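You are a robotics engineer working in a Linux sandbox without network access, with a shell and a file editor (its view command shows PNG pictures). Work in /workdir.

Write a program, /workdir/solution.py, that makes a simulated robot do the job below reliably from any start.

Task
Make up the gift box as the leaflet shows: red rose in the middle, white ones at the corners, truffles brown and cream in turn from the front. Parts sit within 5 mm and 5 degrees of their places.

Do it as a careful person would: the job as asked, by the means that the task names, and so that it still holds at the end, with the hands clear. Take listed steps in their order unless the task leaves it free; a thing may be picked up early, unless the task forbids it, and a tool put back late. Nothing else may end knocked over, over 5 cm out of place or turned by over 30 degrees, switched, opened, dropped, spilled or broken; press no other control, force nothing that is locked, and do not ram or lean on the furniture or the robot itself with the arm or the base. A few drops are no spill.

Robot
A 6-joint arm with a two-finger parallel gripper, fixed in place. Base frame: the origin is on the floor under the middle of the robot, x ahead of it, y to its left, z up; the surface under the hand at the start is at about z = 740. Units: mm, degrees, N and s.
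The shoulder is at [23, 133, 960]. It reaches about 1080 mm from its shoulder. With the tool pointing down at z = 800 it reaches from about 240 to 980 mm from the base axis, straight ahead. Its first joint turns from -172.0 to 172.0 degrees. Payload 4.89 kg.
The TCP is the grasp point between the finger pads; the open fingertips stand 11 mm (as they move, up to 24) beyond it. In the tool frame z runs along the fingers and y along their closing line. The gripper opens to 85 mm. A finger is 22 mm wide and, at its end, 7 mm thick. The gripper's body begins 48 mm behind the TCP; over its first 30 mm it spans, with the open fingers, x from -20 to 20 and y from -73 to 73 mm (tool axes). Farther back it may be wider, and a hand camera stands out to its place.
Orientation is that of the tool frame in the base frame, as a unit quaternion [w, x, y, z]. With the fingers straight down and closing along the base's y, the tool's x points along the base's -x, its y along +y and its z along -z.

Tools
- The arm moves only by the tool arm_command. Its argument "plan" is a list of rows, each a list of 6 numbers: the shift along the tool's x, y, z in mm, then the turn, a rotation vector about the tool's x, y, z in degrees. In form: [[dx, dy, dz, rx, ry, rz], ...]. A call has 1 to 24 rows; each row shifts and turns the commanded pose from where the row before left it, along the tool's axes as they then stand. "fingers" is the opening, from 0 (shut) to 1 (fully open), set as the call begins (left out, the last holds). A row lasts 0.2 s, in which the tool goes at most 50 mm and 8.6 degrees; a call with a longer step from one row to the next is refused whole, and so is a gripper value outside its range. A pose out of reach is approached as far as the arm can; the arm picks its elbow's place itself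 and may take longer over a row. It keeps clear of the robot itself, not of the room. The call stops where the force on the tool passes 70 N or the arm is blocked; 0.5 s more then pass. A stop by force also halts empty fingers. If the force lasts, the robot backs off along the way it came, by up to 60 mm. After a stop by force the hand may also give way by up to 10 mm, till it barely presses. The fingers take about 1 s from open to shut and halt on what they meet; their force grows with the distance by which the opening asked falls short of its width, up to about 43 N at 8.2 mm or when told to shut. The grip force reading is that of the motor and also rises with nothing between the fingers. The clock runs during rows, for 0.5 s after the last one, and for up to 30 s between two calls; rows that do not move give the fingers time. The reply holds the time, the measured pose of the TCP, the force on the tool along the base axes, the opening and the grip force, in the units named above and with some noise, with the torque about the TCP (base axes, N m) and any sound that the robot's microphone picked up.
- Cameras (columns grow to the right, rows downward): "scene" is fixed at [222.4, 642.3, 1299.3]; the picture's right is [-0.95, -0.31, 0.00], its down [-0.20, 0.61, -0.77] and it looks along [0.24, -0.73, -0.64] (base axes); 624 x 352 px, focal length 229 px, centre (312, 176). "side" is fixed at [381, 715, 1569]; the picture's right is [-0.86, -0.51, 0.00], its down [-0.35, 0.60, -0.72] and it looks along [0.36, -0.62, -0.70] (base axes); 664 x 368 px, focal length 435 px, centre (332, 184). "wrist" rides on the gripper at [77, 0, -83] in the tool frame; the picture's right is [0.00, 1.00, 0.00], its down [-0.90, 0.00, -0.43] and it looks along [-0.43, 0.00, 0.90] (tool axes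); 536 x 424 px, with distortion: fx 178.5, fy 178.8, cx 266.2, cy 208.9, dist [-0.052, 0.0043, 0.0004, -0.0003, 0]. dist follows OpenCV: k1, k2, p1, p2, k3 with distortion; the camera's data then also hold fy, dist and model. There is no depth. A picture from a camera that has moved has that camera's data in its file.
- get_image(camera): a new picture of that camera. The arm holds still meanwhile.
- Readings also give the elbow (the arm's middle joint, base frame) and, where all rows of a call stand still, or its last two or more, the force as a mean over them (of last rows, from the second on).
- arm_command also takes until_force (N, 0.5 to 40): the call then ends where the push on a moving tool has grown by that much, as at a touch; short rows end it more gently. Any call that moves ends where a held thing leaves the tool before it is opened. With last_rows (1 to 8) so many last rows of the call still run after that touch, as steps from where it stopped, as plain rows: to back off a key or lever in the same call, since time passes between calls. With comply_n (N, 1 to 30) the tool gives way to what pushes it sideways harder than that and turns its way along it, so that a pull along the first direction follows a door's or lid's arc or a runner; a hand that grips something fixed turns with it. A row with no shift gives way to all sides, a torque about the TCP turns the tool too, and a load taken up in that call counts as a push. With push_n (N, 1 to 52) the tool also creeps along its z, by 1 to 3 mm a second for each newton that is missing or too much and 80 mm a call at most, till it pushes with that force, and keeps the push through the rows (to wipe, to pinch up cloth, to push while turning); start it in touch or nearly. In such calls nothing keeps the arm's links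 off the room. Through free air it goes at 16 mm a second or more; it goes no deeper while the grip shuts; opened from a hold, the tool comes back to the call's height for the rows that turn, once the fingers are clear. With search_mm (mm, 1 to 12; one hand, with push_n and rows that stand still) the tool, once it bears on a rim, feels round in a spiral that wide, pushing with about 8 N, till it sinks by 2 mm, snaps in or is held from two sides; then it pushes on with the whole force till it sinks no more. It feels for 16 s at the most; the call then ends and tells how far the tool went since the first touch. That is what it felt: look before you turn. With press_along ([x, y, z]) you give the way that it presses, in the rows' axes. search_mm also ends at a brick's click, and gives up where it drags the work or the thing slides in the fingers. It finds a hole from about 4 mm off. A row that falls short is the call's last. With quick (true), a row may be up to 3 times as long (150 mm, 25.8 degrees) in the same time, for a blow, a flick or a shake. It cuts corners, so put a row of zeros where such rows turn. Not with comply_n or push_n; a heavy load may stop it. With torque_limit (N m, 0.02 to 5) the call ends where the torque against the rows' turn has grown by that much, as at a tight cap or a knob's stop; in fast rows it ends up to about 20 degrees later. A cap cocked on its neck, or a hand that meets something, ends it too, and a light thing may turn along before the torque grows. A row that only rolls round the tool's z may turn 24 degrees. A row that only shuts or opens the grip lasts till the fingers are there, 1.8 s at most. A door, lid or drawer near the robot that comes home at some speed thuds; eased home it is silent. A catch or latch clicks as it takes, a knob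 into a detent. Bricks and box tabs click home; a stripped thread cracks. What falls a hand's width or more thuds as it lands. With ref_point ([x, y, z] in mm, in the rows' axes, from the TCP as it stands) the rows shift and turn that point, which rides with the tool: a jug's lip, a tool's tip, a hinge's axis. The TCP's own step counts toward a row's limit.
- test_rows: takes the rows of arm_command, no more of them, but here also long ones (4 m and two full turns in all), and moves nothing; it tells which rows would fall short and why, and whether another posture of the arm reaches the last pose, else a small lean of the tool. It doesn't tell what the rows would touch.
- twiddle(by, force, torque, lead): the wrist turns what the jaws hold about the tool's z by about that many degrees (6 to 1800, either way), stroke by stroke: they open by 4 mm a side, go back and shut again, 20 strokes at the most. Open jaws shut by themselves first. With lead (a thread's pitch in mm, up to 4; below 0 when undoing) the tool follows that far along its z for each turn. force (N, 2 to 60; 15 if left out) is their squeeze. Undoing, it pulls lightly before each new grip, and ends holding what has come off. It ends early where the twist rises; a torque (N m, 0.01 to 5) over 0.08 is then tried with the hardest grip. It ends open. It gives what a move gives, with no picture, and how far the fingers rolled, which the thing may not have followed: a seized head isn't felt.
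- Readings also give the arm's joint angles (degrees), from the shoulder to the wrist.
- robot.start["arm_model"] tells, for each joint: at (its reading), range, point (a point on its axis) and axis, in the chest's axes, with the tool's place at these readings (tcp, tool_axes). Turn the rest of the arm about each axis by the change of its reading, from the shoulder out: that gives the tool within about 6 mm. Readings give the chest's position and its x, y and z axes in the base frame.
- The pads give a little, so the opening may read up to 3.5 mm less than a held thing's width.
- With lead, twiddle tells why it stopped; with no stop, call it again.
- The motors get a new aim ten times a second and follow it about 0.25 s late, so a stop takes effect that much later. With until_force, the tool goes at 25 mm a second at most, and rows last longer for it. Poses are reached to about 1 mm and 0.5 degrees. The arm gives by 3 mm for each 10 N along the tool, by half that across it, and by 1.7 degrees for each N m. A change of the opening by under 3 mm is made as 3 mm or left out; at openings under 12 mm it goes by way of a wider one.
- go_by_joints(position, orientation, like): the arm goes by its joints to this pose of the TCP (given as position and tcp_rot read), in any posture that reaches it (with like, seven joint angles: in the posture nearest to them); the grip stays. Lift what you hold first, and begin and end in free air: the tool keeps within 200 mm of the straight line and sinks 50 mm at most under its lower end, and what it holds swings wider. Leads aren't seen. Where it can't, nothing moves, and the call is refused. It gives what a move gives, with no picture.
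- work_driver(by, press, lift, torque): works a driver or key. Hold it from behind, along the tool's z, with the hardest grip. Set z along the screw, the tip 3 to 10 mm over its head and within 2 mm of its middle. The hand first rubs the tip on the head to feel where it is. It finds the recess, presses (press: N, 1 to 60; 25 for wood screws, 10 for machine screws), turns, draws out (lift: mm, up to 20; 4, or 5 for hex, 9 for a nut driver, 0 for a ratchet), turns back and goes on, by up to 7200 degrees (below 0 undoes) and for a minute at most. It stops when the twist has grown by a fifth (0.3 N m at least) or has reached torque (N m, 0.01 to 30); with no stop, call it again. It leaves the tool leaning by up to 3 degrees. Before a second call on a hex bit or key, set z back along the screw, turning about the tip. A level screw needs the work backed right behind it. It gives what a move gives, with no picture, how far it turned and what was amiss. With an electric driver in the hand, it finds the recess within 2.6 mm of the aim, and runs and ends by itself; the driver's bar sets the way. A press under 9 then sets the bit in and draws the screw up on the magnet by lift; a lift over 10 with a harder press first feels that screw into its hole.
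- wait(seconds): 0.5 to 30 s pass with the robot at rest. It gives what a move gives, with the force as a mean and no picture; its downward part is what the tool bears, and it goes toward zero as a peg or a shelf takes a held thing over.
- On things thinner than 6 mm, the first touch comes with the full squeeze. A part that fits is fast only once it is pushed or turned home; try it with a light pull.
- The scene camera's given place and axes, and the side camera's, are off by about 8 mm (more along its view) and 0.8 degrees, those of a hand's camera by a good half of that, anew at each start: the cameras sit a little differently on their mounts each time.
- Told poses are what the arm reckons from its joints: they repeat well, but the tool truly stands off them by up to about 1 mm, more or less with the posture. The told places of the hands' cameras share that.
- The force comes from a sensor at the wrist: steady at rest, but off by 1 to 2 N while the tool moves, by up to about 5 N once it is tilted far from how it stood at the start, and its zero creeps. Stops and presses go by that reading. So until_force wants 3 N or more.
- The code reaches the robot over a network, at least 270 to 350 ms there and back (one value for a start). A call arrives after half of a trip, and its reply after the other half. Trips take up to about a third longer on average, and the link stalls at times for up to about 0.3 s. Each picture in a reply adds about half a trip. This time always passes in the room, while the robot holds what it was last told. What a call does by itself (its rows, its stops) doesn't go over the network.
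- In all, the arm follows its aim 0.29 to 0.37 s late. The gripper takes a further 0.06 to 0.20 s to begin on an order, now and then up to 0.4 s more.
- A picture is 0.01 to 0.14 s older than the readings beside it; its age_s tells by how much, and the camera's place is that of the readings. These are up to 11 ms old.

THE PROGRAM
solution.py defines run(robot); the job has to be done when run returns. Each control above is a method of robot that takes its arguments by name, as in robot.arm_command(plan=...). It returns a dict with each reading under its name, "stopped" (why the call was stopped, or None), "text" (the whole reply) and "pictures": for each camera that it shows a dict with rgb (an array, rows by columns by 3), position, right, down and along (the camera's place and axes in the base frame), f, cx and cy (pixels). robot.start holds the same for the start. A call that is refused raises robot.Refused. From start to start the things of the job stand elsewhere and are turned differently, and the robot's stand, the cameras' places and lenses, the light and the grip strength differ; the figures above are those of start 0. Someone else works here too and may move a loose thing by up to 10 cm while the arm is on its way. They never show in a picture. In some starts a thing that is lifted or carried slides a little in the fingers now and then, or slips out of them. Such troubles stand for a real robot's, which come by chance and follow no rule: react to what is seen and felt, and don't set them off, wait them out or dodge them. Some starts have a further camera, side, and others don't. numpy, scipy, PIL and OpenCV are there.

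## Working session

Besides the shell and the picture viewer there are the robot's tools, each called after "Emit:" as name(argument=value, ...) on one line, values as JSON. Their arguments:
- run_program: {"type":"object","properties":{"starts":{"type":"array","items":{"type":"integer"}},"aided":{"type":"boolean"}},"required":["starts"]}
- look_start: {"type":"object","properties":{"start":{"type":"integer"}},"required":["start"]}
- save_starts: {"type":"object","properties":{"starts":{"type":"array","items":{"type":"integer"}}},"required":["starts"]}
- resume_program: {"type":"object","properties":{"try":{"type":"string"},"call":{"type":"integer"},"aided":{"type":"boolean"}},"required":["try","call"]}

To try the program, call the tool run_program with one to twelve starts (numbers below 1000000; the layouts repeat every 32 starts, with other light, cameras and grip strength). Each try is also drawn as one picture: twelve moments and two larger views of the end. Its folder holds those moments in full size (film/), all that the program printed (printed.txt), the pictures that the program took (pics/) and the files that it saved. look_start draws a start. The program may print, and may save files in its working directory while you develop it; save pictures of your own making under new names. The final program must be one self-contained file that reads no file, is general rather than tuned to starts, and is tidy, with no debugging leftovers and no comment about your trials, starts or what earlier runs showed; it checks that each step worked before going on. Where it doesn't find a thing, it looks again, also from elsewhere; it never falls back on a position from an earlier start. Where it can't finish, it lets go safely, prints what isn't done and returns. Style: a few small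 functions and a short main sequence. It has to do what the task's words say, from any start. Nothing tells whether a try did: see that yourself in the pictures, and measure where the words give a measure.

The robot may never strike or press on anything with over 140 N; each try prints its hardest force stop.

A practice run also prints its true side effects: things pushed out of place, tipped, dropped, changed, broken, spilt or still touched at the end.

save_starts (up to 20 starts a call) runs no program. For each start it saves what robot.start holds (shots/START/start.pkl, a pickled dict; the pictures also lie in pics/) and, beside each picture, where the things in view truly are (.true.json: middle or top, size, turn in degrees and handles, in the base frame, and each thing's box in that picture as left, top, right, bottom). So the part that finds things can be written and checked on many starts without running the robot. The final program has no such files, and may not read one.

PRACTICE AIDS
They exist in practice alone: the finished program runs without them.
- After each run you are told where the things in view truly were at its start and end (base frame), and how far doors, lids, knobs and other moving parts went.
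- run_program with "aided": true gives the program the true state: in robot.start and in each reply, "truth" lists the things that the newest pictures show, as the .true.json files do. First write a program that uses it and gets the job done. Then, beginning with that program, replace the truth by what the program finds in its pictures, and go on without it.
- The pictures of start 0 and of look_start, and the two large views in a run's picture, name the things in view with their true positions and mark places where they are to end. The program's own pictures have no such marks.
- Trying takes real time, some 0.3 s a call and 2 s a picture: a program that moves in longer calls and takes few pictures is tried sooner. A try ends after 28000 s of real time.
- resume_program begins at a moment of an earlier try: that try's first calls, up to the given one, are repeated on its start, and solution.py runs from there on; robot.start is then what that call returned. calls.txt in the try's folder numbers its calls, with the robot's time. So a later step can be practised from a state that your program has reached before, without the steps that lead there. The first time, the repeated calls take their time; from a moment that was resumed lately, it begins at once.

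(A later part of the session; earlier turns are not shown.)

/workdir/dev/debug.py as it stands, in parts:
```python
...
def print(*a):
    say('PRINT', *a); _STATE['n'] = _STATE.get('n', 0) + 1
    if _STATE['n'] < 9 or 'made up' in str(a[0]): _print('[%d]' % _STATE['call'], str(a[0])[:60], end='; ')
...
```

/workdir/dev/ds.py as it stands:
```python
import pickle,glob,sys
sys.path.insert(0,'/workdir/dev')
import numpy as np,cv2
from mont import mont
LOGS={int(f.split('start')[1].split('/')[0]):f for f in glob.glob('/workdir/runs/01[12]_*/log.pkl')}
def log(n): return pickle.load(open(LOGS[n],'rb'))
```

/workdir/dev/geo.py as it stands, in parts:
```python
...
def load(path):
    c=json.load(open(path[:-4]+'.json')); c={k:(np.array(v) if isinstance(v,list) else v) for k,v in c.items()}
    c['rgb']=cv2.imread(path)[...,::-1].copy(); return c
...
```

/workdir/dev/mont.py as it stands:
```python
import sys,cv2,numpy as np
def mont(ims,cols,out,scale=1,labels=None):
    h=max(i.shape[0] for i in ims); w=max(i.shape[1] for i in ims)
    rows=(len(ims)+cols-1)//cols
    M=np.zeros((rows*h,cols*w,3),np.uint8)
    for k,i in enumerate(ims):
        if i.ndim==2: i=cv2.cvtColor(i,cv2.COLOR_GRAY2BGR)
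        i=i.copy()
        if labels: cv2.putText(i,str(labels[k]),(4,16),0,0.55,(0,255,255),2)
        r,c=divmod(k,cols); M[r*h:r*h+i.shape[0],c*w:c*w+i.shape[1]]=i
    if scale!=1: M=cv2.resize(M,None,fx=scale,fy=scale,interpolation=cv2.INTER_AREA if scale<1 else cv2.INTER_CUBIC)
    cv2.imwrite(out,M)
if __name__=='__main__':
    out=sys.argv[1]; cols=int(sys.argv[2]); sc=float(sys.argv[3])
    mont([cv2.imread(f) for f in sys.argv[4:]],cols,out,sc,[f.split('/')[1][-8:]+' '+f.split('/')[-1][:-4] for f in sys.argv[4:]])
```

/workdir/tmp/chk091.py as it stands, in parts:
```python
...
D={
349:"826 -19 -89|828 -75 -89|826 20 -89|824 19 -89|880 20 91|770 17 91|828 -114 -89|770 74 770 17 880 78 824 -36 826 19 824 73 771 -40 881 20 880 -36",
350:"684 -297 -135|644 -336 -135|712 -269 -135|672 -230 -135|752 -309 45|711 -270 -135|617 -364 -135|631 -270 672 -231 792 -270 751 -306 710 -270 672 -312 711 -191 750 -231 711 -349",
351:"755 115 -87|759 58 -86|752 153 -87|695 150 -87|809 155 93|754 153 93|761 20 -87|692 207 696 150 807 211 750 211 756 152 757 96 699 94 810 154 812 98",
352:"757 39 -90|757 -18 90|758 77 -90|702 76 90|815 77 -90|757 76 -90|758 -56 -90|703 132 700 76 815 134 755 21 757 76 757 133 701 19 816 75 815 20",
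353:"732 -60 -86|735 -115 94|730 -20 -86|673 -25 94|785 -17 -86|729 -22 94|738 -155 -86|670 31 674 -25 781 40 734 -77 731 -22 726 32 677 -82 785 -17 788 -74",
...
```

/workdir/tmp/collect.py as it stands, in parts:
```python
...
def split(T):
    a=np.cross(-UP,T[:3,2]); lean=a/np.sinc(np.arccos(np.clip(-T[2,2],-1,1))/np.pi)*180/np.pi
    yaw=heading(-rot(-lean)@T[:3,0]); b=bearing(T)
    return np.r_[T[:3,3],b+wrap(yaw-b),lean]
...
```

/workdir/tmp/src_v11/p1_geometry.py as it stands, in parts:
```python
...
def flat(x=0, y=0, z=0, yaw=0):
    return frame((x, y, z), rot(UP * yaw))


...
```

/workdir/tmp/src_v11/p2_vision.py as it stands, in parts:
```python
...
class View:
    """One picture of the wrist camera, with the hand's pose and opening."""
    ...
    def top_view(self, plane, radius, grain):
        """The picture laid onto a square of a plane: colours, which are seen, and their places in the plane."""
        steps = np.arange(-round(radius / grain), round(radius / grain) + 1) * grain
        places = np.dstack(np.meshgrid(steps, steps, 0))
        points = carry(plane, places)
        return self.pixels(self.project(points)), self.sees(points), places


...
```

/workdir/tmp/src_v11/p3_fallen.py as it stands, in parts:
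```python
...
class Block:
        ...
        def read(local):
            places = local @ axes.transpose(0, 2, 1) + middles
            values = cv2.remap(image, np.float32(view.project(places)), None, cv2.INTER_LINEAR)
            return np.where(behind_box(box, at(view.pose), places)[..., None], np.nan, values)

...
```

```bash
cd /workdir && cat > tmp/top091.py <<'P'
import sys; sys.path.insert(0,'dev')
from lib import *
from mont import mont
import json,io,contextlib
with contextlib.redirect_stdout(io.StringIO()): exec(open('tmp/chk091.py').read())
ims=[];lab=[]
for s,t in D.items():
    b=np.array(t.split('|')[0].split(),float); B=flat(*b[:2],740,b[2])
    f=sorted(glob.glob(f'runs/091_start{s}/pics/*_wrist.png'),key=lambda f:int(f.split('/')[-1].split('_')[0]))[-1]
    c=json.load(open(f[:-4]+'.json')); c['rgb']=cv2.imread(f)[...,::-1].astype(np.float32); c['dist']=np.array(c['dist'])
    v=View(c,np.eye(4),30,np.eye(4),1)
    # box frame here: x along the box's length (as the truth's turn), plane at the truffles' tops
    rgb,_,_=v.top_view(B@flat(z=60),160,.62); im=np.ascontiguousarray(rgb[::-1,:,::-1].clip(0,255).astype(np.uint8))[70:-70]
    ims.append(im); lab.append(s)
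mont(ims,3,'tmp/a.png',1,lab)
P
python3 tmp/top091.py
```

```text
(no output)
```

View /workdir/tmp/a.png

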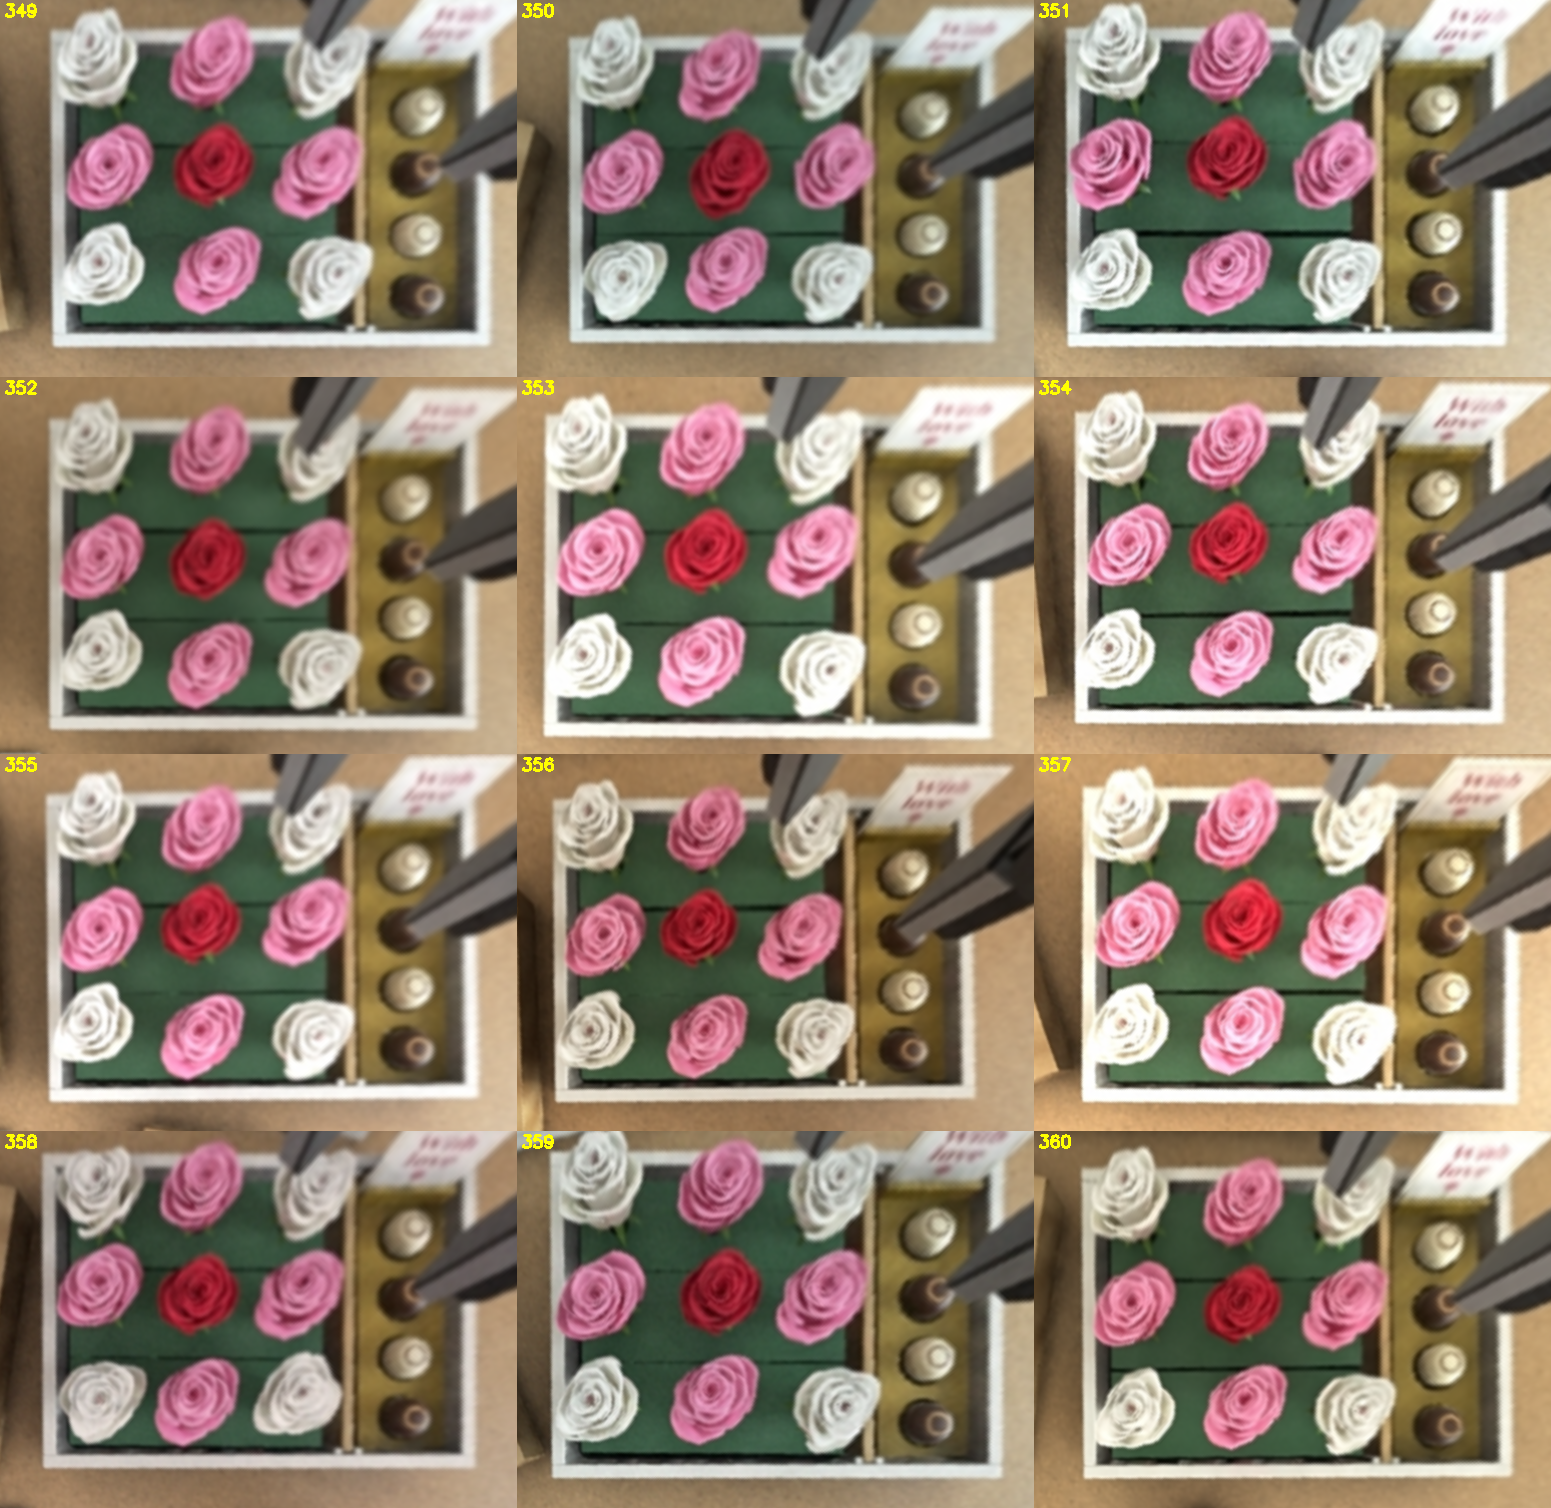

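Emit:
run_program(starts=[361,362,363,364,365,366,367,368,369,370], aided=false)

```text
start 361: the program ran to its end; ended at 1204 s after 562 calls; force stops 0; side effects: none; picture: runs/092_start361/film.png
truly, at the start (base frame, mm): wooden gift box middle [749.0, -88.0, 770.0], turned -91.0 degrees; plywood divider middle [604.0, -75.0, 771.0], turned 14.0 degrees; plastic liner middle [670.0, -354.0, 758.0], turned -92.0 degrees; foam bar middle [856.0, -289.0, 762.0], turned 3.0 degrees; foam bar middle [960.0, -423.0, 762.0], turned 23.0 degrees; foam bar middle [869.0, -586.0, 762.0], turned 107.0 degrees; short rose middle [758.0, 277.0, 795.0], turned -75.0 degrees; short rose middle [831.0, 299.0, 795.0], turned -35.0 degrees; short rose middle [725.0, 112.0, 795.0], turned 5.0 degrees; short rose middle [796.0, 132.0, 795.0], turned 45.0 degrees; short rose middle [873.0, 150.0, 795.0], turned 85.0 degrees; short rose middle [682.0, 256.0, 795.0], turned 125.0 degrees; short rose middle [849.0, 223.0, 795.0], turned 165.0 degrees; short rose middle [704.0, 183.0, 795.0], turned -155.0 degrees; short rose middle [778.0, 203.0, 795.0], turned -115.0 degrees; truffle insert middle [693.0, -583.0, 765.0], turned 79.0 degrees
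truly, at the end (base frame, mm): wooden gift box middle [749.0, -88.0, 770.0], turned -91.0 degrees; plywood divider middle [747.0, -144.0, 773.0], turned 89.0 degrees; plastic liner middle [749.0, -51.0, 766.0], turned -91.0 degrees; foam bar middle [692.0, -50.0, 774.0], turned -91.0 degrees; foam bar middle [804.0, -52.0, 774.0], turned -91.0 degrees; foam bar middle [748.0, -52.0, 774.0], turned 89.0 degrees; short rose middle [693.0, 7.0, 801.0], turned -31.0 degrees; short rose middle [693.0, -49.0, 801.0], turned -42.0 degrees; short rose middle [806.0, 5.0, 801.0], turned -29.0 degrees; short rose middle [745.0, -107.0, 801.0], turned -42.0 degrees; short rose middle [751.0, -52.0, 801.0], turned 139.0 degrees; short rose middle [749.0, 3.0, 801.0], turned 135.0 degrees; short rose middle [692.0, -107.0, 801.0], turned 146.0 degrees; short rose middle [805.0, -53.0, 801.0], turned 138.0 degrees; short rose middle [803.0, -109.0, 801.0], turned 149.0 degrees; truffle insert middle [747.0, -184.0, 773.0], turned -91.0 degrees
The gift box is made up.

start 362: the program ran to its end; ended at 1173 s after 567 calls; force stops 0; side effects: none; picture: runs/092_start362/film.png
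truly, at the start (base frame, mm): wooden gift box middle [791.0, 48.0, 770.0], turned -88.0 degrees; plywood divider middle [622.0, 90.0, 771.0], turned 27.0 degrees; plastic liner middle [641.0, -218.0, 758.0], turned -90.0 degrees; foam bar middle [931.0, -137.0, 762.0], turned 3.0 degrees; foam bar middle [839.0, -236.0, 762.0], turned 8.0 degrees; foam bar middle [947.0, -414.0, 762.0], turned 40.0 degrees; short rose middle [755.0, 409.0, 795.0], turned -75.0 degrees; short rose middle [828.0, 431.0, 795.0], turned -35.0 degrees; short rose middle [722.0, 244.0, 795.0], turned 5.0 degrees; short rose middle [793.0, 264.0, 795.0], turned 45.0 degrees; short rose middle [870.0, 282.0, 795.0], turned 85.0 degrees; short rose middle [679.0, 388.0, 795.0], turned 125.0 degrees; short rose middle [846.0, 355.0, 795.0], turned 165.0 degrees; short rose middle [701.0, 315.0, 795.0], turned -155.0 degrees; short rose middle [774.0, 335.0, 795.0], turned -115.0 degrees; truffle insert middle [700.0, -457.0, 765.0], turned -12.0 degrees
truly, at the end (base frame, mm): wooden gift box middle [791.0, 47.0, 770.0], turned -88.0 degrees; plywood divider middle [793.0, -8.0, 773.0], turned 92.0 degrees; plastic liner middle [790.0, 86.0, 766.0], turned -88.0 degrees; foam bar middle [846.0, 87.0, 774.0], turned -88.0 degrees; foam bar middle [734.0, 84.0, 774.0], turned 92.0 degrees; foam bar middle [791.0, 85.0, 774.0], turned 92.0 degrees; short rose middle [733.0, 140.0, 801.0], turned -28.0 degrees; short rose middle [734.0, 83.0, 801.0], turned -38.0 degrees; short rose middle [843.0, 144.0, 801.0], turned -25.0 degrees; short rose middle [792.0, 31.0, 801.0], turned -38.0 degrees; short rose middle [793.0, 85.0, 801.0], turned 142.0 degrees; short rose middle [788.0,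 140.0, 801.0], turned 141.0 degrees; short rose middle [736.0, 27.0, 801.0], turned 153.0 degrees; short rose middle [847.0, 86.0, 801.0], turned 142.0 degrees; short rose middle [848.0, 30.0, 801.0], turned 152.0 degrees; truffle insert middle [796.0, -48.0, 773.0], turned -88.0 degrees
The gift box is made up.

start 363: the program ran to its end; ended at 1124 s after 535 calls; force stops 0; side effects: none; picture: runs/092_start363/film.png
truly, at the start (base frame, mm): wooden gift box middle [761.0, -66.0, 770.0], turned -90.0 degrees; plywood divider middle [623.0, -160.0, 771.0], turned 0.0 degrees; plastic liner middle [653.0, -369.0, 758.0], turned 9.0 degrees; foam bar middle [845.0, -271.0, 762.0], turned -1.0 degrees; foam bar middle [848.0, -367.0, 762.0], turned -2.0 degrees; foam bar middle [894.0, -516.0, 762.0], turned 66.0 degrees; short rose middle [753.0, 348.0, 795.0], turned -73.0 degrees; short rose middle [825.0, 372.0, 795.0], turned -33.0 degrees; short rose middle [724.0, 183.0, 795.0], turned 7.0 degrees; short rose middle [795.0, 205.0, 795.0], turned 47.0 degrees; short rose middle [871.0, 225.0, 795.0], turned 87.0 degrees; short rose middle [678.0, 325.0, 795.0], turned 127.0 degrees; short rose middle [845.0, 298.0, 795.0], turned 167.0 degrees; short rose middle [702.0, 253.0, 795.0], turned -153.0 degrees; short rose middle [774.0, 275.0, 795.0], turned -113.0 degrees; truffle insert middle [636.0, -560.0, 765.0], turned 106.0 degrees
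truly, at the end (base frame, mm): wooden gift box middle [761.0, -66.0, 770.0], turned -90.0 degrees; plywood divider middle [760.0, -122.0, 773.0], turned 90.0 degrees; plastic liner middle [762.0, -27.0, 766.0], turned 90.0 degrees; foam bar middle [706.0, -28.0, 774.0], turned -90.0 degrees; foam bar middle [818.0, -26.0, 774.0], turned 91.0 degrees; foam bar middle [762.0, -29.0, 774.0], turned 90.0 degrees; short rose middle [707.0, 29.0, 801.0], turned -31.0 degrees; short rose middle [707.0, -28.0, 801.0], turned -39.0 degrees; short rose middle [818.0, 31.0, 801.0], turned -29.0 degrees; short rose middle [760.0, -85.0, 801.0], turned -41.0 degrees; short rose middle [764.0, -29.0, 801.0], turned 142.0 degrees; short rose middle [762.0, 27.0, 801.0], turned 140.0 degrees; short rose middle [707.0, -85.0, 801.0], turned 149.0 degrees; short rose middle [818.0, -28.0, 801.0], turned 139.0 degrees; short rose middle [818.0, -83.0, 801.0], turned 149.0 degrees; truffle insert middle [761.0, -162.0, 773.0], turned -90.0 degrees
The gift box is made up.

start 364: the program ran to its end; ended at 1303 s after 616 calls; force stops 0; side effects: none; picture: runs/092_start364/film.png
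truly, at the start (base frame, mm): wooden gift box middle [720.0, -11.0, 770.0], turned -93.0 degrees; plywood divider middle [542.0, 92.0, 771.0], turned -2.0 degrees; plastic liner middle [578.0, -288.0, 758.0], turned -93.0 degrees; foam bar middle [809.0, -218.0, 762.0], turned -3.0 degrees; foam bar middle [794.0, -303.0, 762.0], turned -8.0 degrees; foam bar middle [780.0, -467.0, 762.0], turned -97.0 degrees; short rose middle [734.0, 353.0, 795.0], turned -92.0 degrees; short rose middle [810.0, 352.0, 795.0], turned -52.0 degrees; short rose middle [653.0, 206.0, 795.0], turned -12.0 degrees; short rose middle [727.0, 203.0, 795.0], turned 28.0 degrees; short rose middle [805.0, 197.0, 795.0], turned 68.0 degrees; short rose middle [655.0, 356.0, 795.0], turned 108.0 degrees; short rose middle [805.0, 275.0, 795.0], turned 148.0 degrees; short rose middle [654.0, 279.0, 795.0], turned -172.0 degrees; short rose middle [730.0, 276.0, 795.0], turned -132.0 degrees; truffle insert middle [623.0, -474.0, 765.0], turned 55.0 degrees
truly, at the end (base frame, mm): wooden gift box middle [720.0, -11.0, 770.0], turned -93.0 degrees; plywood divider middle [718.0, -67.0, 773.0], turned -93.0 degrees; plastic liner middle [722.0, 27.0, 766.0], turned -93.0 degrees; foam bar middle [666.0, 30.0, 774.0], turned -93.0 degrees; foam bar middle [779.0, 24.0, 774.0], turned 87.0 degrees; foam bar middle [722.0, 27.0, 774.0], turned -93.0 degrees; short rose middle [734.0, 353.0, 795.0], turned -92.0 degrees; short rose middle [810.0, 352.0, 795.0], turned -52.0 degrees; short rose middle [653.0, 206.0, 795.0], turned -12.0 degrees; short rose middle [727.0, 203.0, 795.0], turned 28.0 degrees; short rose middle [805.0, 197.0, 795.0], turned 68.0 degrees; short rose middle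 [655.0, 356.0, 795.0], turned 108.0 degrees; short rose middle [805.0, 275.0, 795.0], turned 148.0 degrees; short rose middle [654.0, 279.0, 795.0], turned -172.0 degrees; short rose middle [730.0, 276.0, 795.0], turned -132.0 degrees; truffle insert middle [716.0, -105.0, 773.0], turned -93.0 degrees
divider: the part slipped out of the fingers
card: the card does not go in
card: the card does not go in
card: the card does not go in
card: the card does not go in
card: the part slipped out of the fingers
card: no card is in sight
card: no card is in sight
card: the grip missed the card
card: the card is no longer there
card: the card is no longer there
card: the card is no longer there
Stopped, because the card could not be put in its place. Not done: card, red rose, white rose, white rose, white rose, white rose, pink rose, pink rose, pink rose, pink rose

start 365: the program ran to its end; ended at 1203 s after 551 calls; force stops 0; side effects: none; picture: runs/092_start365/film.png
truly, at the start (base frame, mm): wooden gift box middle [736.0, -64.0, 770.0], turned -87.0 degrees; plywood divider middle [593.0, -74.0, 771.0], turned 6.0 degrees; plastic liner middle [589.0, -316.0, 758.0], turned -96.0 degrees; foam bar middle [789.0, -251.0, 762.0], turned -2.0 degrees; foam bar middle [794.0, -377.0, 762.0], turned -9.0 degrees; foam bar middle [899.0, -519.0, 762.0], turned -28.0 degrees; short rose middle [712.0, 328.0, 795.0], turned -82.0 degrees; short rose middle [787.0, 340.0, 795.0], turned -42.0 degrees; short rose middle [658.0, 169.0, 795.0], turned -2.0 degrees; short rose middle [731.0, 180.0, 795.0], turned 38.0 degrees; short rose middle [809.0, 187.0, 795.0], turned 78.0 degrees; short rose middle [634.0, 318.0, 795.0], turned 118.0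 degrees; short rose middle [795.0, 263.0, 795.0], turned 158.0 degrees; short rose middle [646.0, 242.0, 795.0], turned -162.0 degrees; short rose middle [722.0, 252.0, 795.0], turned -122.0 degrees; truffle insert middle [669.0, -558.0, 765.0], turned 20.0 degrees
truly, at the end (base frame, mm): wooden gift box middle [736.0, -64.0, 770.0], turned -87.0 degrees; plywood divider middle [739.0, -120.0, 773.0], turned 93.0 degrees; plastic liner middle [735.0, -25.0, 766.0], turned -87.0 degrees; foam bar middle [678.0, -29.0, 774.0], turned 93.0 degrees; foam bar middle [791.0, -23.0, 774.0], turned 93.0 degrees; foam bar middle [732.0, -27.0, 774.0], turned -87.0 degrees; short rose middle [676.0, 28.0, 801.0], turned -28.0 degrees; short rose middle [678.0, -28.0, 801.0], turned -38.0 degrees; short rose middle [788.0, 34.0, 801.0], turned -24.0 degrees; short rose middle [734.0, -83.0, 801.0], turned -37.0 degrees; short rose middle [735.0, -27.0, 801.0], turned 142.0 degrees; short rose middle [730.0, 29.0, 801.0], turned 142.0 degrees; short rose middle [680.0, -86.0, 801.0], turned 151.0 degrees; short rose middle [790.0, -23.0, 801.0], turned 142.0 degrees; short rose middle [792.0, -80.0, 801.0], turned 150.0 degrees; truffle insert middle [742.0, -160.0, 773.0], turned -87.0 degrees
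The gift box is made up.

start 366: the program ran to its end; ended at 1085 s after 522 calls; force stops 0; side effects: none; picture: runs/092_start366/film.png
truly, at the start (base frame, mm): wooden gift box middle [784.0, -59.0, 770.0], turned -96.0 degrees; plywood divider middle [625.0, -57.0, 771.0], turned 15.0 degrees; plastic liner middle [637.0, -304.0, 758.0], turned -90.0 degrees; foam bar middle [852.0, -276.0, 762.0], turned -6.0 degrees; foam bar middle [856.0, -373.0, 762.0], turned 168.0 degrees; foam bar middle [895.0, -514.0, 762.0], turned 42.0 degrees; short rose middle [759.0, 329.0, 795.0], turned -63.0 degrees; short rose middle [826.0, 365.0, 795.0], turned -23.0 degrees; short rose middle [760.0, 161.0, 795.0], turned 17.0 degrees; short rose middle [826.0, 195.0, 795.0], turned 57.0 degrees; short rose middle [897.0, 228.0, 795.0], turned 97.0 degrees; short rose middle [689.0, 293.0, 795.0], turned 137.0 degrees; short rose middle [859.0, 295.0, 795.0], turned 177.0 degrees; short rose middle [725.0, 226.0, 795.0], turned -143.0 degrees; short rose middle [793.0, 261.0, 795.0], turned -103.0 degrees; truffle insert middle [638.0, -522.0, 765.0], turned -178.0 degrees
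truly, at the end (base frame, mm): wooden gift box middle [784.0, -59.0, 770.0], turned -96.0 degrees; plywood divider middle [778.0, -114.0, 773.0], turned 84.0 degrees; plastic liner middle [787.0, -19.0, 766.0], turned -96.0 degrees; foam bar middle [732.0, -14.0, 774.0], turned -96.0 degrees; foam bar middle [843.0, -25.0, 774.0], turned -95.0 degrees; foam bar middle [786.0, -20.0, 774.0], turned 84.0 degrees; short rose middle [839.0, -81.0, 801.0], turned -34.0 degrees; short rose middle [733.0, -15.0, 801.0], turned -46.0 degrees; short rose middle [849.0, 32.0, 801.0], turned -31.0 degrees; short rose middle [779.0, -75.0, 801.0], turned -47.0 degrees; short rose middle [789.0, -20.0, 801.0], turned 138.0 degrees; short rose middle [844.0, -27.0, 801.0], turned 133.0 degrees; short rose middle [726.0, -71.0, 801.0], turned 139.0 degrees; short rose middle [793.0, 34.0, 801.0], turned 132.0 degrees; short rose middle [739.0, 41.0, 801.0], turned -36.0 degrees; truffle insert middle [774.0, -152.0, 773.0], turned -96.0 degrees
The gift box is made up.

start 367: the program ran to its end; ended at 1082 s after 497 calls; force stops 0; side effects: none; picture: runs/092_start367/film.png
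truly, at the start (base frame, mm): wooden gift box middle [851.0, -13.0, 770.0], turned -87.0 degrees; plywood divider middle [677.0, 12.0, 771.0], turned 13.0 degrees; plastic liner middle [691.0, -285.0, 758.0], turned -98.0 degrees; foam bar middle [903.0, -200.0, 762.0], turned -2.0 degrees; foam bar middle [904.0, -284.0, 762.0], turned -4.0 degrees; foam bar middle [941.0, -503.0, 762.0], turned 91.0 degrees; short rose middle [834.0, 383.0, 795.0], turned -102.0 degrees; short rose middle [909.0, 369.0, 795.0], turned -62.0 degrees; short rose middle [729.0, 251.0, 795.0], turned -22.0 degrees; short rose middle [802.0, 236.0, 795.0], turned 18.0 degrees; short rose middle [878.0, 218.0, 795.0], turned 58.0 degrees; short rose middle [757.0, 399.0, 795.0], turned 98.0 degrees; short rose middle [890.0, 294.0, 795.0], turned 138.0 degrees; short rose middle [743.0, 323.0, 795.0], turned 178.0 degrees; short rose middle [817.0, 308.0, 795.0], turned -142.0 degrees; truffle insert middle [739.0, -495.0, 765.0], turned -154.0 degrees
truly, at the end (base frame, mm): wooden gift box middle [851.0, -13.0, 770.0], turned -87.0 degrees; plywood divider middle [853.0, -70.0, 773.0], turned 93.0 degrees; plastic liner middle [850.0, 25.0, 766.0], turned -87.0 degrees; foam bar middle [794.0, 21.0, 774.0], turned 93.0 degrees; foam bar middle [904.0, 27.0, 774.0], turned 93.0 degrees; foam bar middle [849.0, 23.0, 774.0], turned 93.0 degrees; short rose middle [791.0, 76.0, 801.0], turned 154.0 degrees; short rose middle [792.0, 20.0, 801.0], turned -43.0 degrees; short rose middle [901.0, 84.0, 801.0], turned -23.0 degrees; short rose middle [846.0, 79.0, 801.0], turned -37.0 degrees; short rose middle [848.0, 22.0, 801.0], turned -40.0 degrees; short rose middle [852.0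, -33.0, 801.0], turned 144.0 degrees; short rose middle [797.0, -36.0, 801.0], turned 154.0 degrees; short rose middle [906.0, 25.0, 801.0], turned 142.0 degrees; short rose middle [907.0, -30.0, 801.0], turned 154.0 degrees; truffle insert middle [857.0, -109.0, 773.0], turned -86.0 degrees
The gift box is made up.

start 368: the program ran to its end; ended at 1174 s after 542 calls; force stops 0; side effects: none; picture: runs/092_start368/film.png
truly, at the start (base frame, mm): wooden gift box middle [707.0, -40.0, 770.0], turned -92.0 degrees; plywood divider middle [541.0, -46.0, 771.0], turned -6.0 degrees; plastic liner middle [580.0, -346.0, 758.0], turned -91.0 degrees; foam bar middle [809.0, -260.0, 762.0], turned -12.0 degrees; foam bar middle [935.0, -369.0, 762.0], turned -166.0 degrees; foam bar middle [846.0, -549.0, 762.0], turned -177.0 degrees; short rose middle [748.0, 346.0, 795.0], turned -82.0 degrees; short rose middle [823.0, 358.0, 795.0], turned -42.0 degrees; short rose middle [693.0, 187.0, 795.0], turned -2.0 degrees; short rose middle [767.0, 198.0, 795.0], turned 38.0 degrees; short rose middle [845.0, 205.0, 795.0], turned 78.0 degrees; short rose middle [670.0, 336.0, 795.0], turned 118.0 degrees; short rose middle [831.0, 281.0, 795.0], turned 158.0 degrees; short rose middle [682.0, 260.0, 795.0], turned -162.0 degrees; short rose middle [758.0, 270.0, 795.0], turned -122.0 degrees; truffle insert middle [649.0, -574.0, 765.0], turned -25.0 degrees
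truly, at the end (base frame, mm): wooden gift box middle [707.0, -40.0, 770.0], turned -92.0 degrees; plywood divider middle [705.0, -97.0, 773.0], turned -92.0 degrees; plastic liner middle [709.0, 0.0, 766.0], turned -92.0 degrees; foam bar middle [655.0, 2.0, 774.0], turned -93.0 degrees; foam bar middle [764.0, -3.0, 774.0], turned -92.0 degrees; foam bar middle [709.0, -1.0, 774.0], turned -93.0 degrees; short rose middle [659.0, 57.0, 801.0], turned -34.0 degrees; short rose middle [652.0, 2.0, 801.0], turned -44.0 degrees; short rose middle [767.0, 54.0, 801.0], turned -29.0 degrees; short rose middle [705.0, -56.0, 801.0], turned -43.0 degrees; short rose middle [711.0, -2.0, 801.0], turned 138.0 degrees; short rose middle [712.0, 54.0, 801.0], turned 138.0 degrees; short rose middle [652.0, -55.0, 801.0], turned 145.0 degrees; short rose middle [765.0, -3.0, 801.0], turned 136.0 degrees; short rose middle [763.0, -60.0, 801.0], turned 145.0 degrees; truffle insert middle [704.0, -136.0, 773.0], turned -92.0 degrees
The gift box is made up.

start 369: the program ran to its end; ended at 1072 s after 522 calls; force stops 0; side effects: none; picture: runs/092_start369/film.png
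truly, at the start (base frame, mm): wooden gift box middle [746.0, 62.0, 770.0], turned -88.0 degrees; plywood divider middle [552.0, 16.0, 771.0], turned -11.0 degrees; plastic liner middle [600.0, -270.0, 758.0], turned -8.0 degrees; foam bar middle [794.0, -138.0, 762.0], turned 0.0 degrees; foam bar middle [856.0, -245.0, 762.0], turned -3.0 degrees; foam bar middle [900.0, -319.0, 762.0], turned 0.0 degrees; short rose middle [766.0, 441.0, 795.0], turned -99.0 degrees; short rose middle [841.0, 430.0, 795.0], turned -59.0 degrees; short rose middle [667.0, 305.0, 795.0], turned -19.0 degrees; short rose middle [740.0, 293.0, 795.0], turned 21.0 degrees; short rose middle [817.0, 278.0, 795.0], turned 61.0 degrees; short rose middle [689.0, 454.0, 795.0], turned 101.0 degrees; short rose middle [826.0, 355.0, 795.0], turned 141.0 degrees; short rose middle [678.0, 378.0, 795.0], turned -179.0 degrees; short rose middle [753.0, 365.0, 795.0], turned -139.0 degrees; truffle insert middle [736.0, -457.0, 765.0], turned 87.0 degrees
truly, at the end (base frame, mm): wooden gift box middle [747.0, 62.0, 770.0], turned -88.0 degrees; plywood divider middle [748.0, 6.0, 773.0], turned -88.0 degrees; plastic liner middle [744.0, 100.0, 766.0], turned 92.0 degrees; foam bar middle [689.0, 99.0, 774.0], turned 91.0 degrees; foam bar middle [800.0, 101.0, 774.0], turned 91.0 degrees; foam bar middle [744.0, 99.0, 774.0], turned 91.0 degrees; short rose middle [688.0, 155.0, 801.0], turned -30.0 degrees; short rose middle [687.0, 99.0, 801.0], turned -41.0 degrees; short rose middle [800.0, 157.0, 801.0], turned -28.0 degrees; short rose middle [741.0, 154.0, 801.0], turned -39.0 degrees; short rose middle [747.0, 99.0, 801.0], turned 138.0 degrees; short rose middle [746.0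, 41.0, 801.0], turned 142.0 degrees; short rose middle [690.0, 41.0, 801.0], turned 152.0 degrees; short rose middle [800.0, 101.0, 801.0], turned 141.0 degrees; short rose middle [800.0, 44.0, 801.0], turned 148.0 degrees; truffle insert middle [749.0, -33.0, 773.0], turned -88.0 degrees
The gift box is made up.

start 370: the program ran to its end; ended at 1087 s after 514 calls; force stops 0; side effects: none; picture: runs/092_start370/film.png
truly, at the start (base frame, mm): wooden gift box middle [705.0, -51.0, 770.0], turned -83.0 degrees; plywood divider middle [546.0, -91.0, 771.0], turned 2.0 degrees; plastic liner middle [579.0, -359.0, 758.0], turned -2.0 degrees; foam bar middle [815.0, -267.0, 762.0], turned -3.0 degrees; foam bar middle [800.0, -345.0, 762.0], turned 0.0 degrees; foam bar middle [889.0, -501.0, 762.0], turned 113.0 degrees; short rose middle [700.0, 312.0, 795.0], turned -78.0 degrees; short rose middle [774.0, 330.0, 795.0], turned -38.0 degrees; short rose middle [657.0, 150.0, 795.0], turned 2.0 degrees; short rose middle [729.0, 166.0, 795.0], turned 42.0 degrees; short rose middle [807.0, 179.0, 795.0], turned 82.0 degrees; short rose middle [623.0, 296.0, 795.0], turned 122.0 degrees; short rose middle [787.0, 254.0, 795.0], turned 162.0 degrees; short rose middle [640.0, 221.0, 795.0], turned -158.0 degrees; short rose middle [715.0, 237.0, 795.0], turned -118.0 degrees; truffle insert middle [653.0, -582.0, 765.0], turned 145.0 degrees
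truly, at the end (base frame, mm): wooden gift box middle [705.0, -51.0, 770.0], turned -83.0 degrees; plywood divider middle [712.0, -107.0, 773.0], turned 96.0 degrees; plastic liner middle [700.0, -11.0, 766.0], turned 97.0 degrees; foam bar middle [645.0, -19.0, 774.0], turned 96.0 degrees; foam bar middle [756.0, -5.0, 774.0], turned 96.0 degrees; foam bar middle [701.0, -12.0, 774.0], turned 97.0 degrees; short rose middle [641.0, 37.0, 801.0], turned -24.0 degrees; short rose middle [646.0, -19.0, 801.0], turned -35.0 degrees; short rose middle [750.0, 51.0, 801.0], turned -19.0 degrees; short rose middle [708.0, -67.0, 801.0], turned -33.0 degrees; short rose middle [703.0, -12.0, 801.0], turned 143.0 degrees; short rose middle [695.0, 42.0, 801.0], turned 146.0 degrees; short rose middle [651.0, -75.0, 801.0], turned 153.0 degrees; short rose middle [757.0, -7.0, 801.0], turned 144.0 degrees; short rose middle [762.0, -62.0, 801.0], turned 154.0 degrees; truffle insert middle [716.0, -145.0, 773.0], turned -83.0 degrees
The gift box is made up.
```

```bash
cd /workdir && cat runs/092_start364/printed.txt; wc -l runs/092_start364/calls.txt; sed -n '395,470p' runs/092_start364/calls.txt | cut -c1-170; ls runs/092_start364/pics | grep png | tail -70 | tr '\n' ' '
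```

```text
divider: the part slipped out of the fingers
card: the card does not go in
card: the card does not go in
card: the card does not go in
card: the card does not go in
card: the part slipped out of the fingers
card: no card is in sight
card: no card is in sight
card: the grip missed the card
card: the card is no longer there
card: the card is no longer there
card: the card is no longer there
Stopped, because the card could not be put in its place. Not done: card, red rose, white rose, white rose, white rose, white rose, pink rose, pink rose, pink rose, pink rose
616 runs/092_start364/calls.txt
395 876.1 s arm_command
396 877.3 s arm_command
397 877.6 s get_image
398 879.0 s arm_command
399 883.9 s arm_command
400 885.1 s arm_command
401 886.3 s arm_command
402 887.8 s arm_command
403 891.0 s arm_command
404 892.5 s arm_command
405 893.9 s arm_command
406 894.2 s get_image
407 895.6 s arm_command
408 900.1 s arm_command
409 901.5 s arm_command
410 902.7 s arm_command
411 903.1 s get_image
412 904.5 s arm_command
413 909.5 s arm_command
414 910.8 s arm_command
415 912.0 s arm_command
416 913.2 s arm_command
417 915.2 s arm_command
418 916.6 s arm_command
419 917.8 s arm_command
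420 918.1 s get_image
421 919.6 s arm_command
422 924.2 s arm_command
423 925.6 s arm_command
424 926.9 s arm_command
425 927.2 s get_image
426 928.6 s arm_command
427 933.0 s arm_command
428 934.4 s arm_command
429 935.6 s arm_command
430 936.0 s get_image
431 937.4 s arm_command
432 942.4 s arm_command
433 943.6 s arm_command
434 945.4 s arm_command
435 946.9 s arm_command
436 948.1 s arm_command
437 948.4 s get_image
438 949.8 s arm_command
439 954.4 s arm_command
440 955.8 s arm_command
441 957.0 s arm_command
442 957.3 s get_image
443 958.8 s arm_command
444 963.6 s arm_command
445 964.8 s arm_command
446 967.4 s arm_command
447 967.8 s get_image
448 969.4 s arm_command
449 969.7 s get_image
450 974.9 s arm_command
451 975.3 s get_image
452 979.3 s arm_command
453 979.7 s get_image
454 985.0 s arm_command
455 985.4 s get_image
456 989.5 s arm_command
457 989.9 s get_image
458 994.5 s arm_command
459 994.8 s get_image
460 1001.6 s arm_command
461 1002.0 s get_image
462 1004.8 s arm_command
463 1005.2 s get_image
464 1007.7 s arm_command
465 1008.1 s get_image
466 1010.0 s arm_command
467 1010.4 s get_image
468 1012.9 s arm_command
469 1013.2 s get_image
470 1016.0 s arm_command
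513_wrist.png 515_wrist.png 517_wrist.png 519_wrist.png 521_wrist.png 523_wrist.png 525_wrist.png 528_wrist.png 530_wrist.png 532_wrist.png 534_wrist.png 536_wrist.png 538_wrist.png 540_wrist.png 542_wrist.png 544_wrist.png 546_wrist.png 548_wrist.png 550_wrist.png 553_wrist.png 555_wrist.png 557_wrist.png 559_wrist.png 561_wrist.png 563_wrist.png 565_wrist.png 567_wrist.png 569_wrist.png 571_wrist.png 573_wrist.png 575_wrist.png 577_wrist.png 579_wrist.png 583_wrist.png 585_wrist.png 587_wrist.png 589_wrist.png 591_wrist.png 593_wrist.png 595_wrist.png 597_wrist.png 599_wrist.png 601_wrist.png 603_wrist.png 605_wrist.png 607_wrist.png 609_wrist.png 611_wrist.png 613_wrist.png 615_wrist.png 618_wrist.png 620_wrist.png 622_wrist.png 624_wrist.png 626_wrist.png 629_wrist.png 631_wrist.png 633_wrist.png 635_wrist.png 637_wrist.png 639_wrist.png 643_wrist.png 653_wrist.png 655_wrist.png 658_wrist.png 660_wrist.png 662_wrist.png 665_wrist.png 667_wrist.png 670_wrist.png 
```

View /workdir/runs/092_start364/film.png

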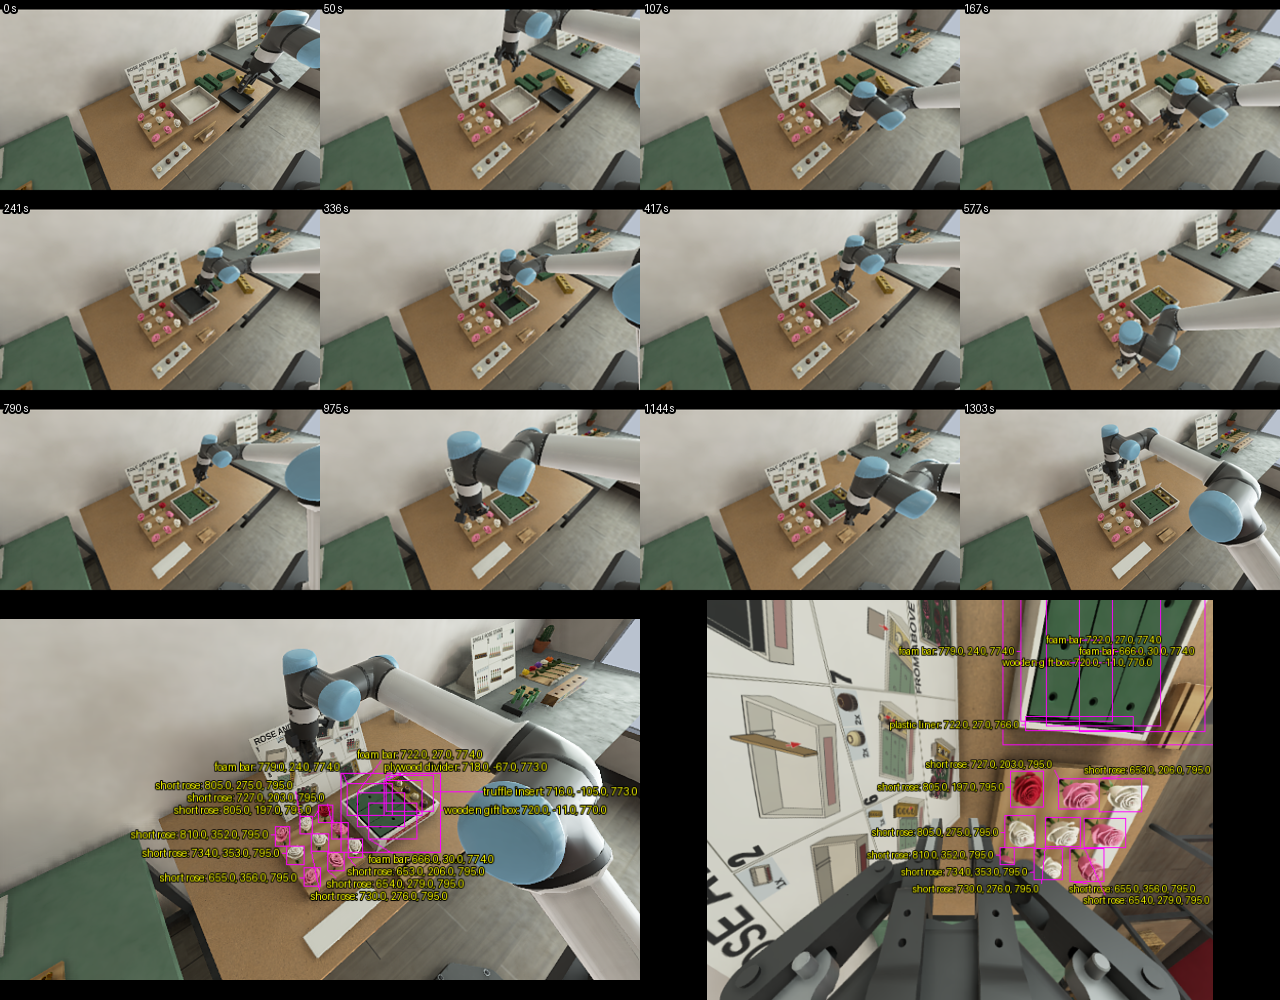

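```bash
cd /workdir && grep -n get_image runs/092_start364/calls.txt | awk '{print $1,$2}' | sed 's/.*://' | awk '$1>300 && $1<452' | tr '\n' ';'; echo; python3 - <<'P'
import glob,json
F=sorted(glob.glob('runs/092_start364/pics/*_wrist.json'),key=lambda f:int(f.split('/')[-1].split('_')[0]))
calls=[l.split()[0] for l in open('runs/092_start364/calls.txt') if 'get_image' in l]
print(len(F),len(calls))
for f,c in zip(F[-len(calls):],calls):
    if 300<int(c)<452: print(c,f.split('/')[-1],json.load(open(f))['position'])
P
```

```text
303 700.3;308 709.7;317 726.0;322 735.3;329 749.2;334 758.6;339 768.3;347 783.5;352 792.7;358 805.4;363 814.6;368 824.0;373 833.2;378 842.4;387 859.0;392 868.4;397 877.6;406 894.2;411 903.1;420 918.1;425 927.2;430 936.0;437 948.4;442 957.3;447 967.8;449 969.7;451 975.3;
169 168
303 346_wrist.json [796.4, -183.6, 1007.3]
308 351_wrist.json [796.1, -185.1, 1005.4]
317 361_wrist.json [794.5, -183.8, 1006.4]
322 366_wrist.json [795.7, -183.7, 1006.5]
329 374_wrist.json [797.0, -184.0, 1006.6]
334 379_wrist.json [795.2, -184.0, 1007.0]
339 384_wrist.json [796.2, -184.6, 1006.5]
347 392_wrist.json [795.2, -184.2, 1006.1]
352 398_wrist.json [795.9, -184.3, 1006.4]
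358 404_wrist.json [795.1, -184.4, 1005.5]
363 409_wrist.json [794.6, -183.4, 1006.4]
368 414_wrist.json [795.0, -185.0, 1006.4]
373 420_wrist.json [795.1, -185.2, 1006.3]
378 425_wrist.json [795.0, -185.2, 1007.0]
387 434_wrist.json [795.4, -184.7, 1006.3]
392 439_wrist.json [796.7, -183.5, 1006.2]
397 445_wrist.json [796.6, -183.9, 1006.4]
406 454_wrist.json [796.3, -184.6, 1006.3]
411 459_wrist.json [796.2, -184.2, 1006.6]
420 468_wrist.json [796.2, -183.6, 1007.2]
425 474_wrist.json [796.2, -184.1, 1006.3]
430 479_wrist.json [796.6, -183.2, 1007.6]
437 486_wrist.json [796.5, -183.1, 1006.5]
442 491_wrist.json [795.8, -183.1, 1006.9]
447 496_wrist.json [664.2, -118.0, 1045.3]
449 498_wrist.json [662.9, -123.2, 1094.8]
451 501_wrist.json [605.4, 427.4, 1128.3]
```

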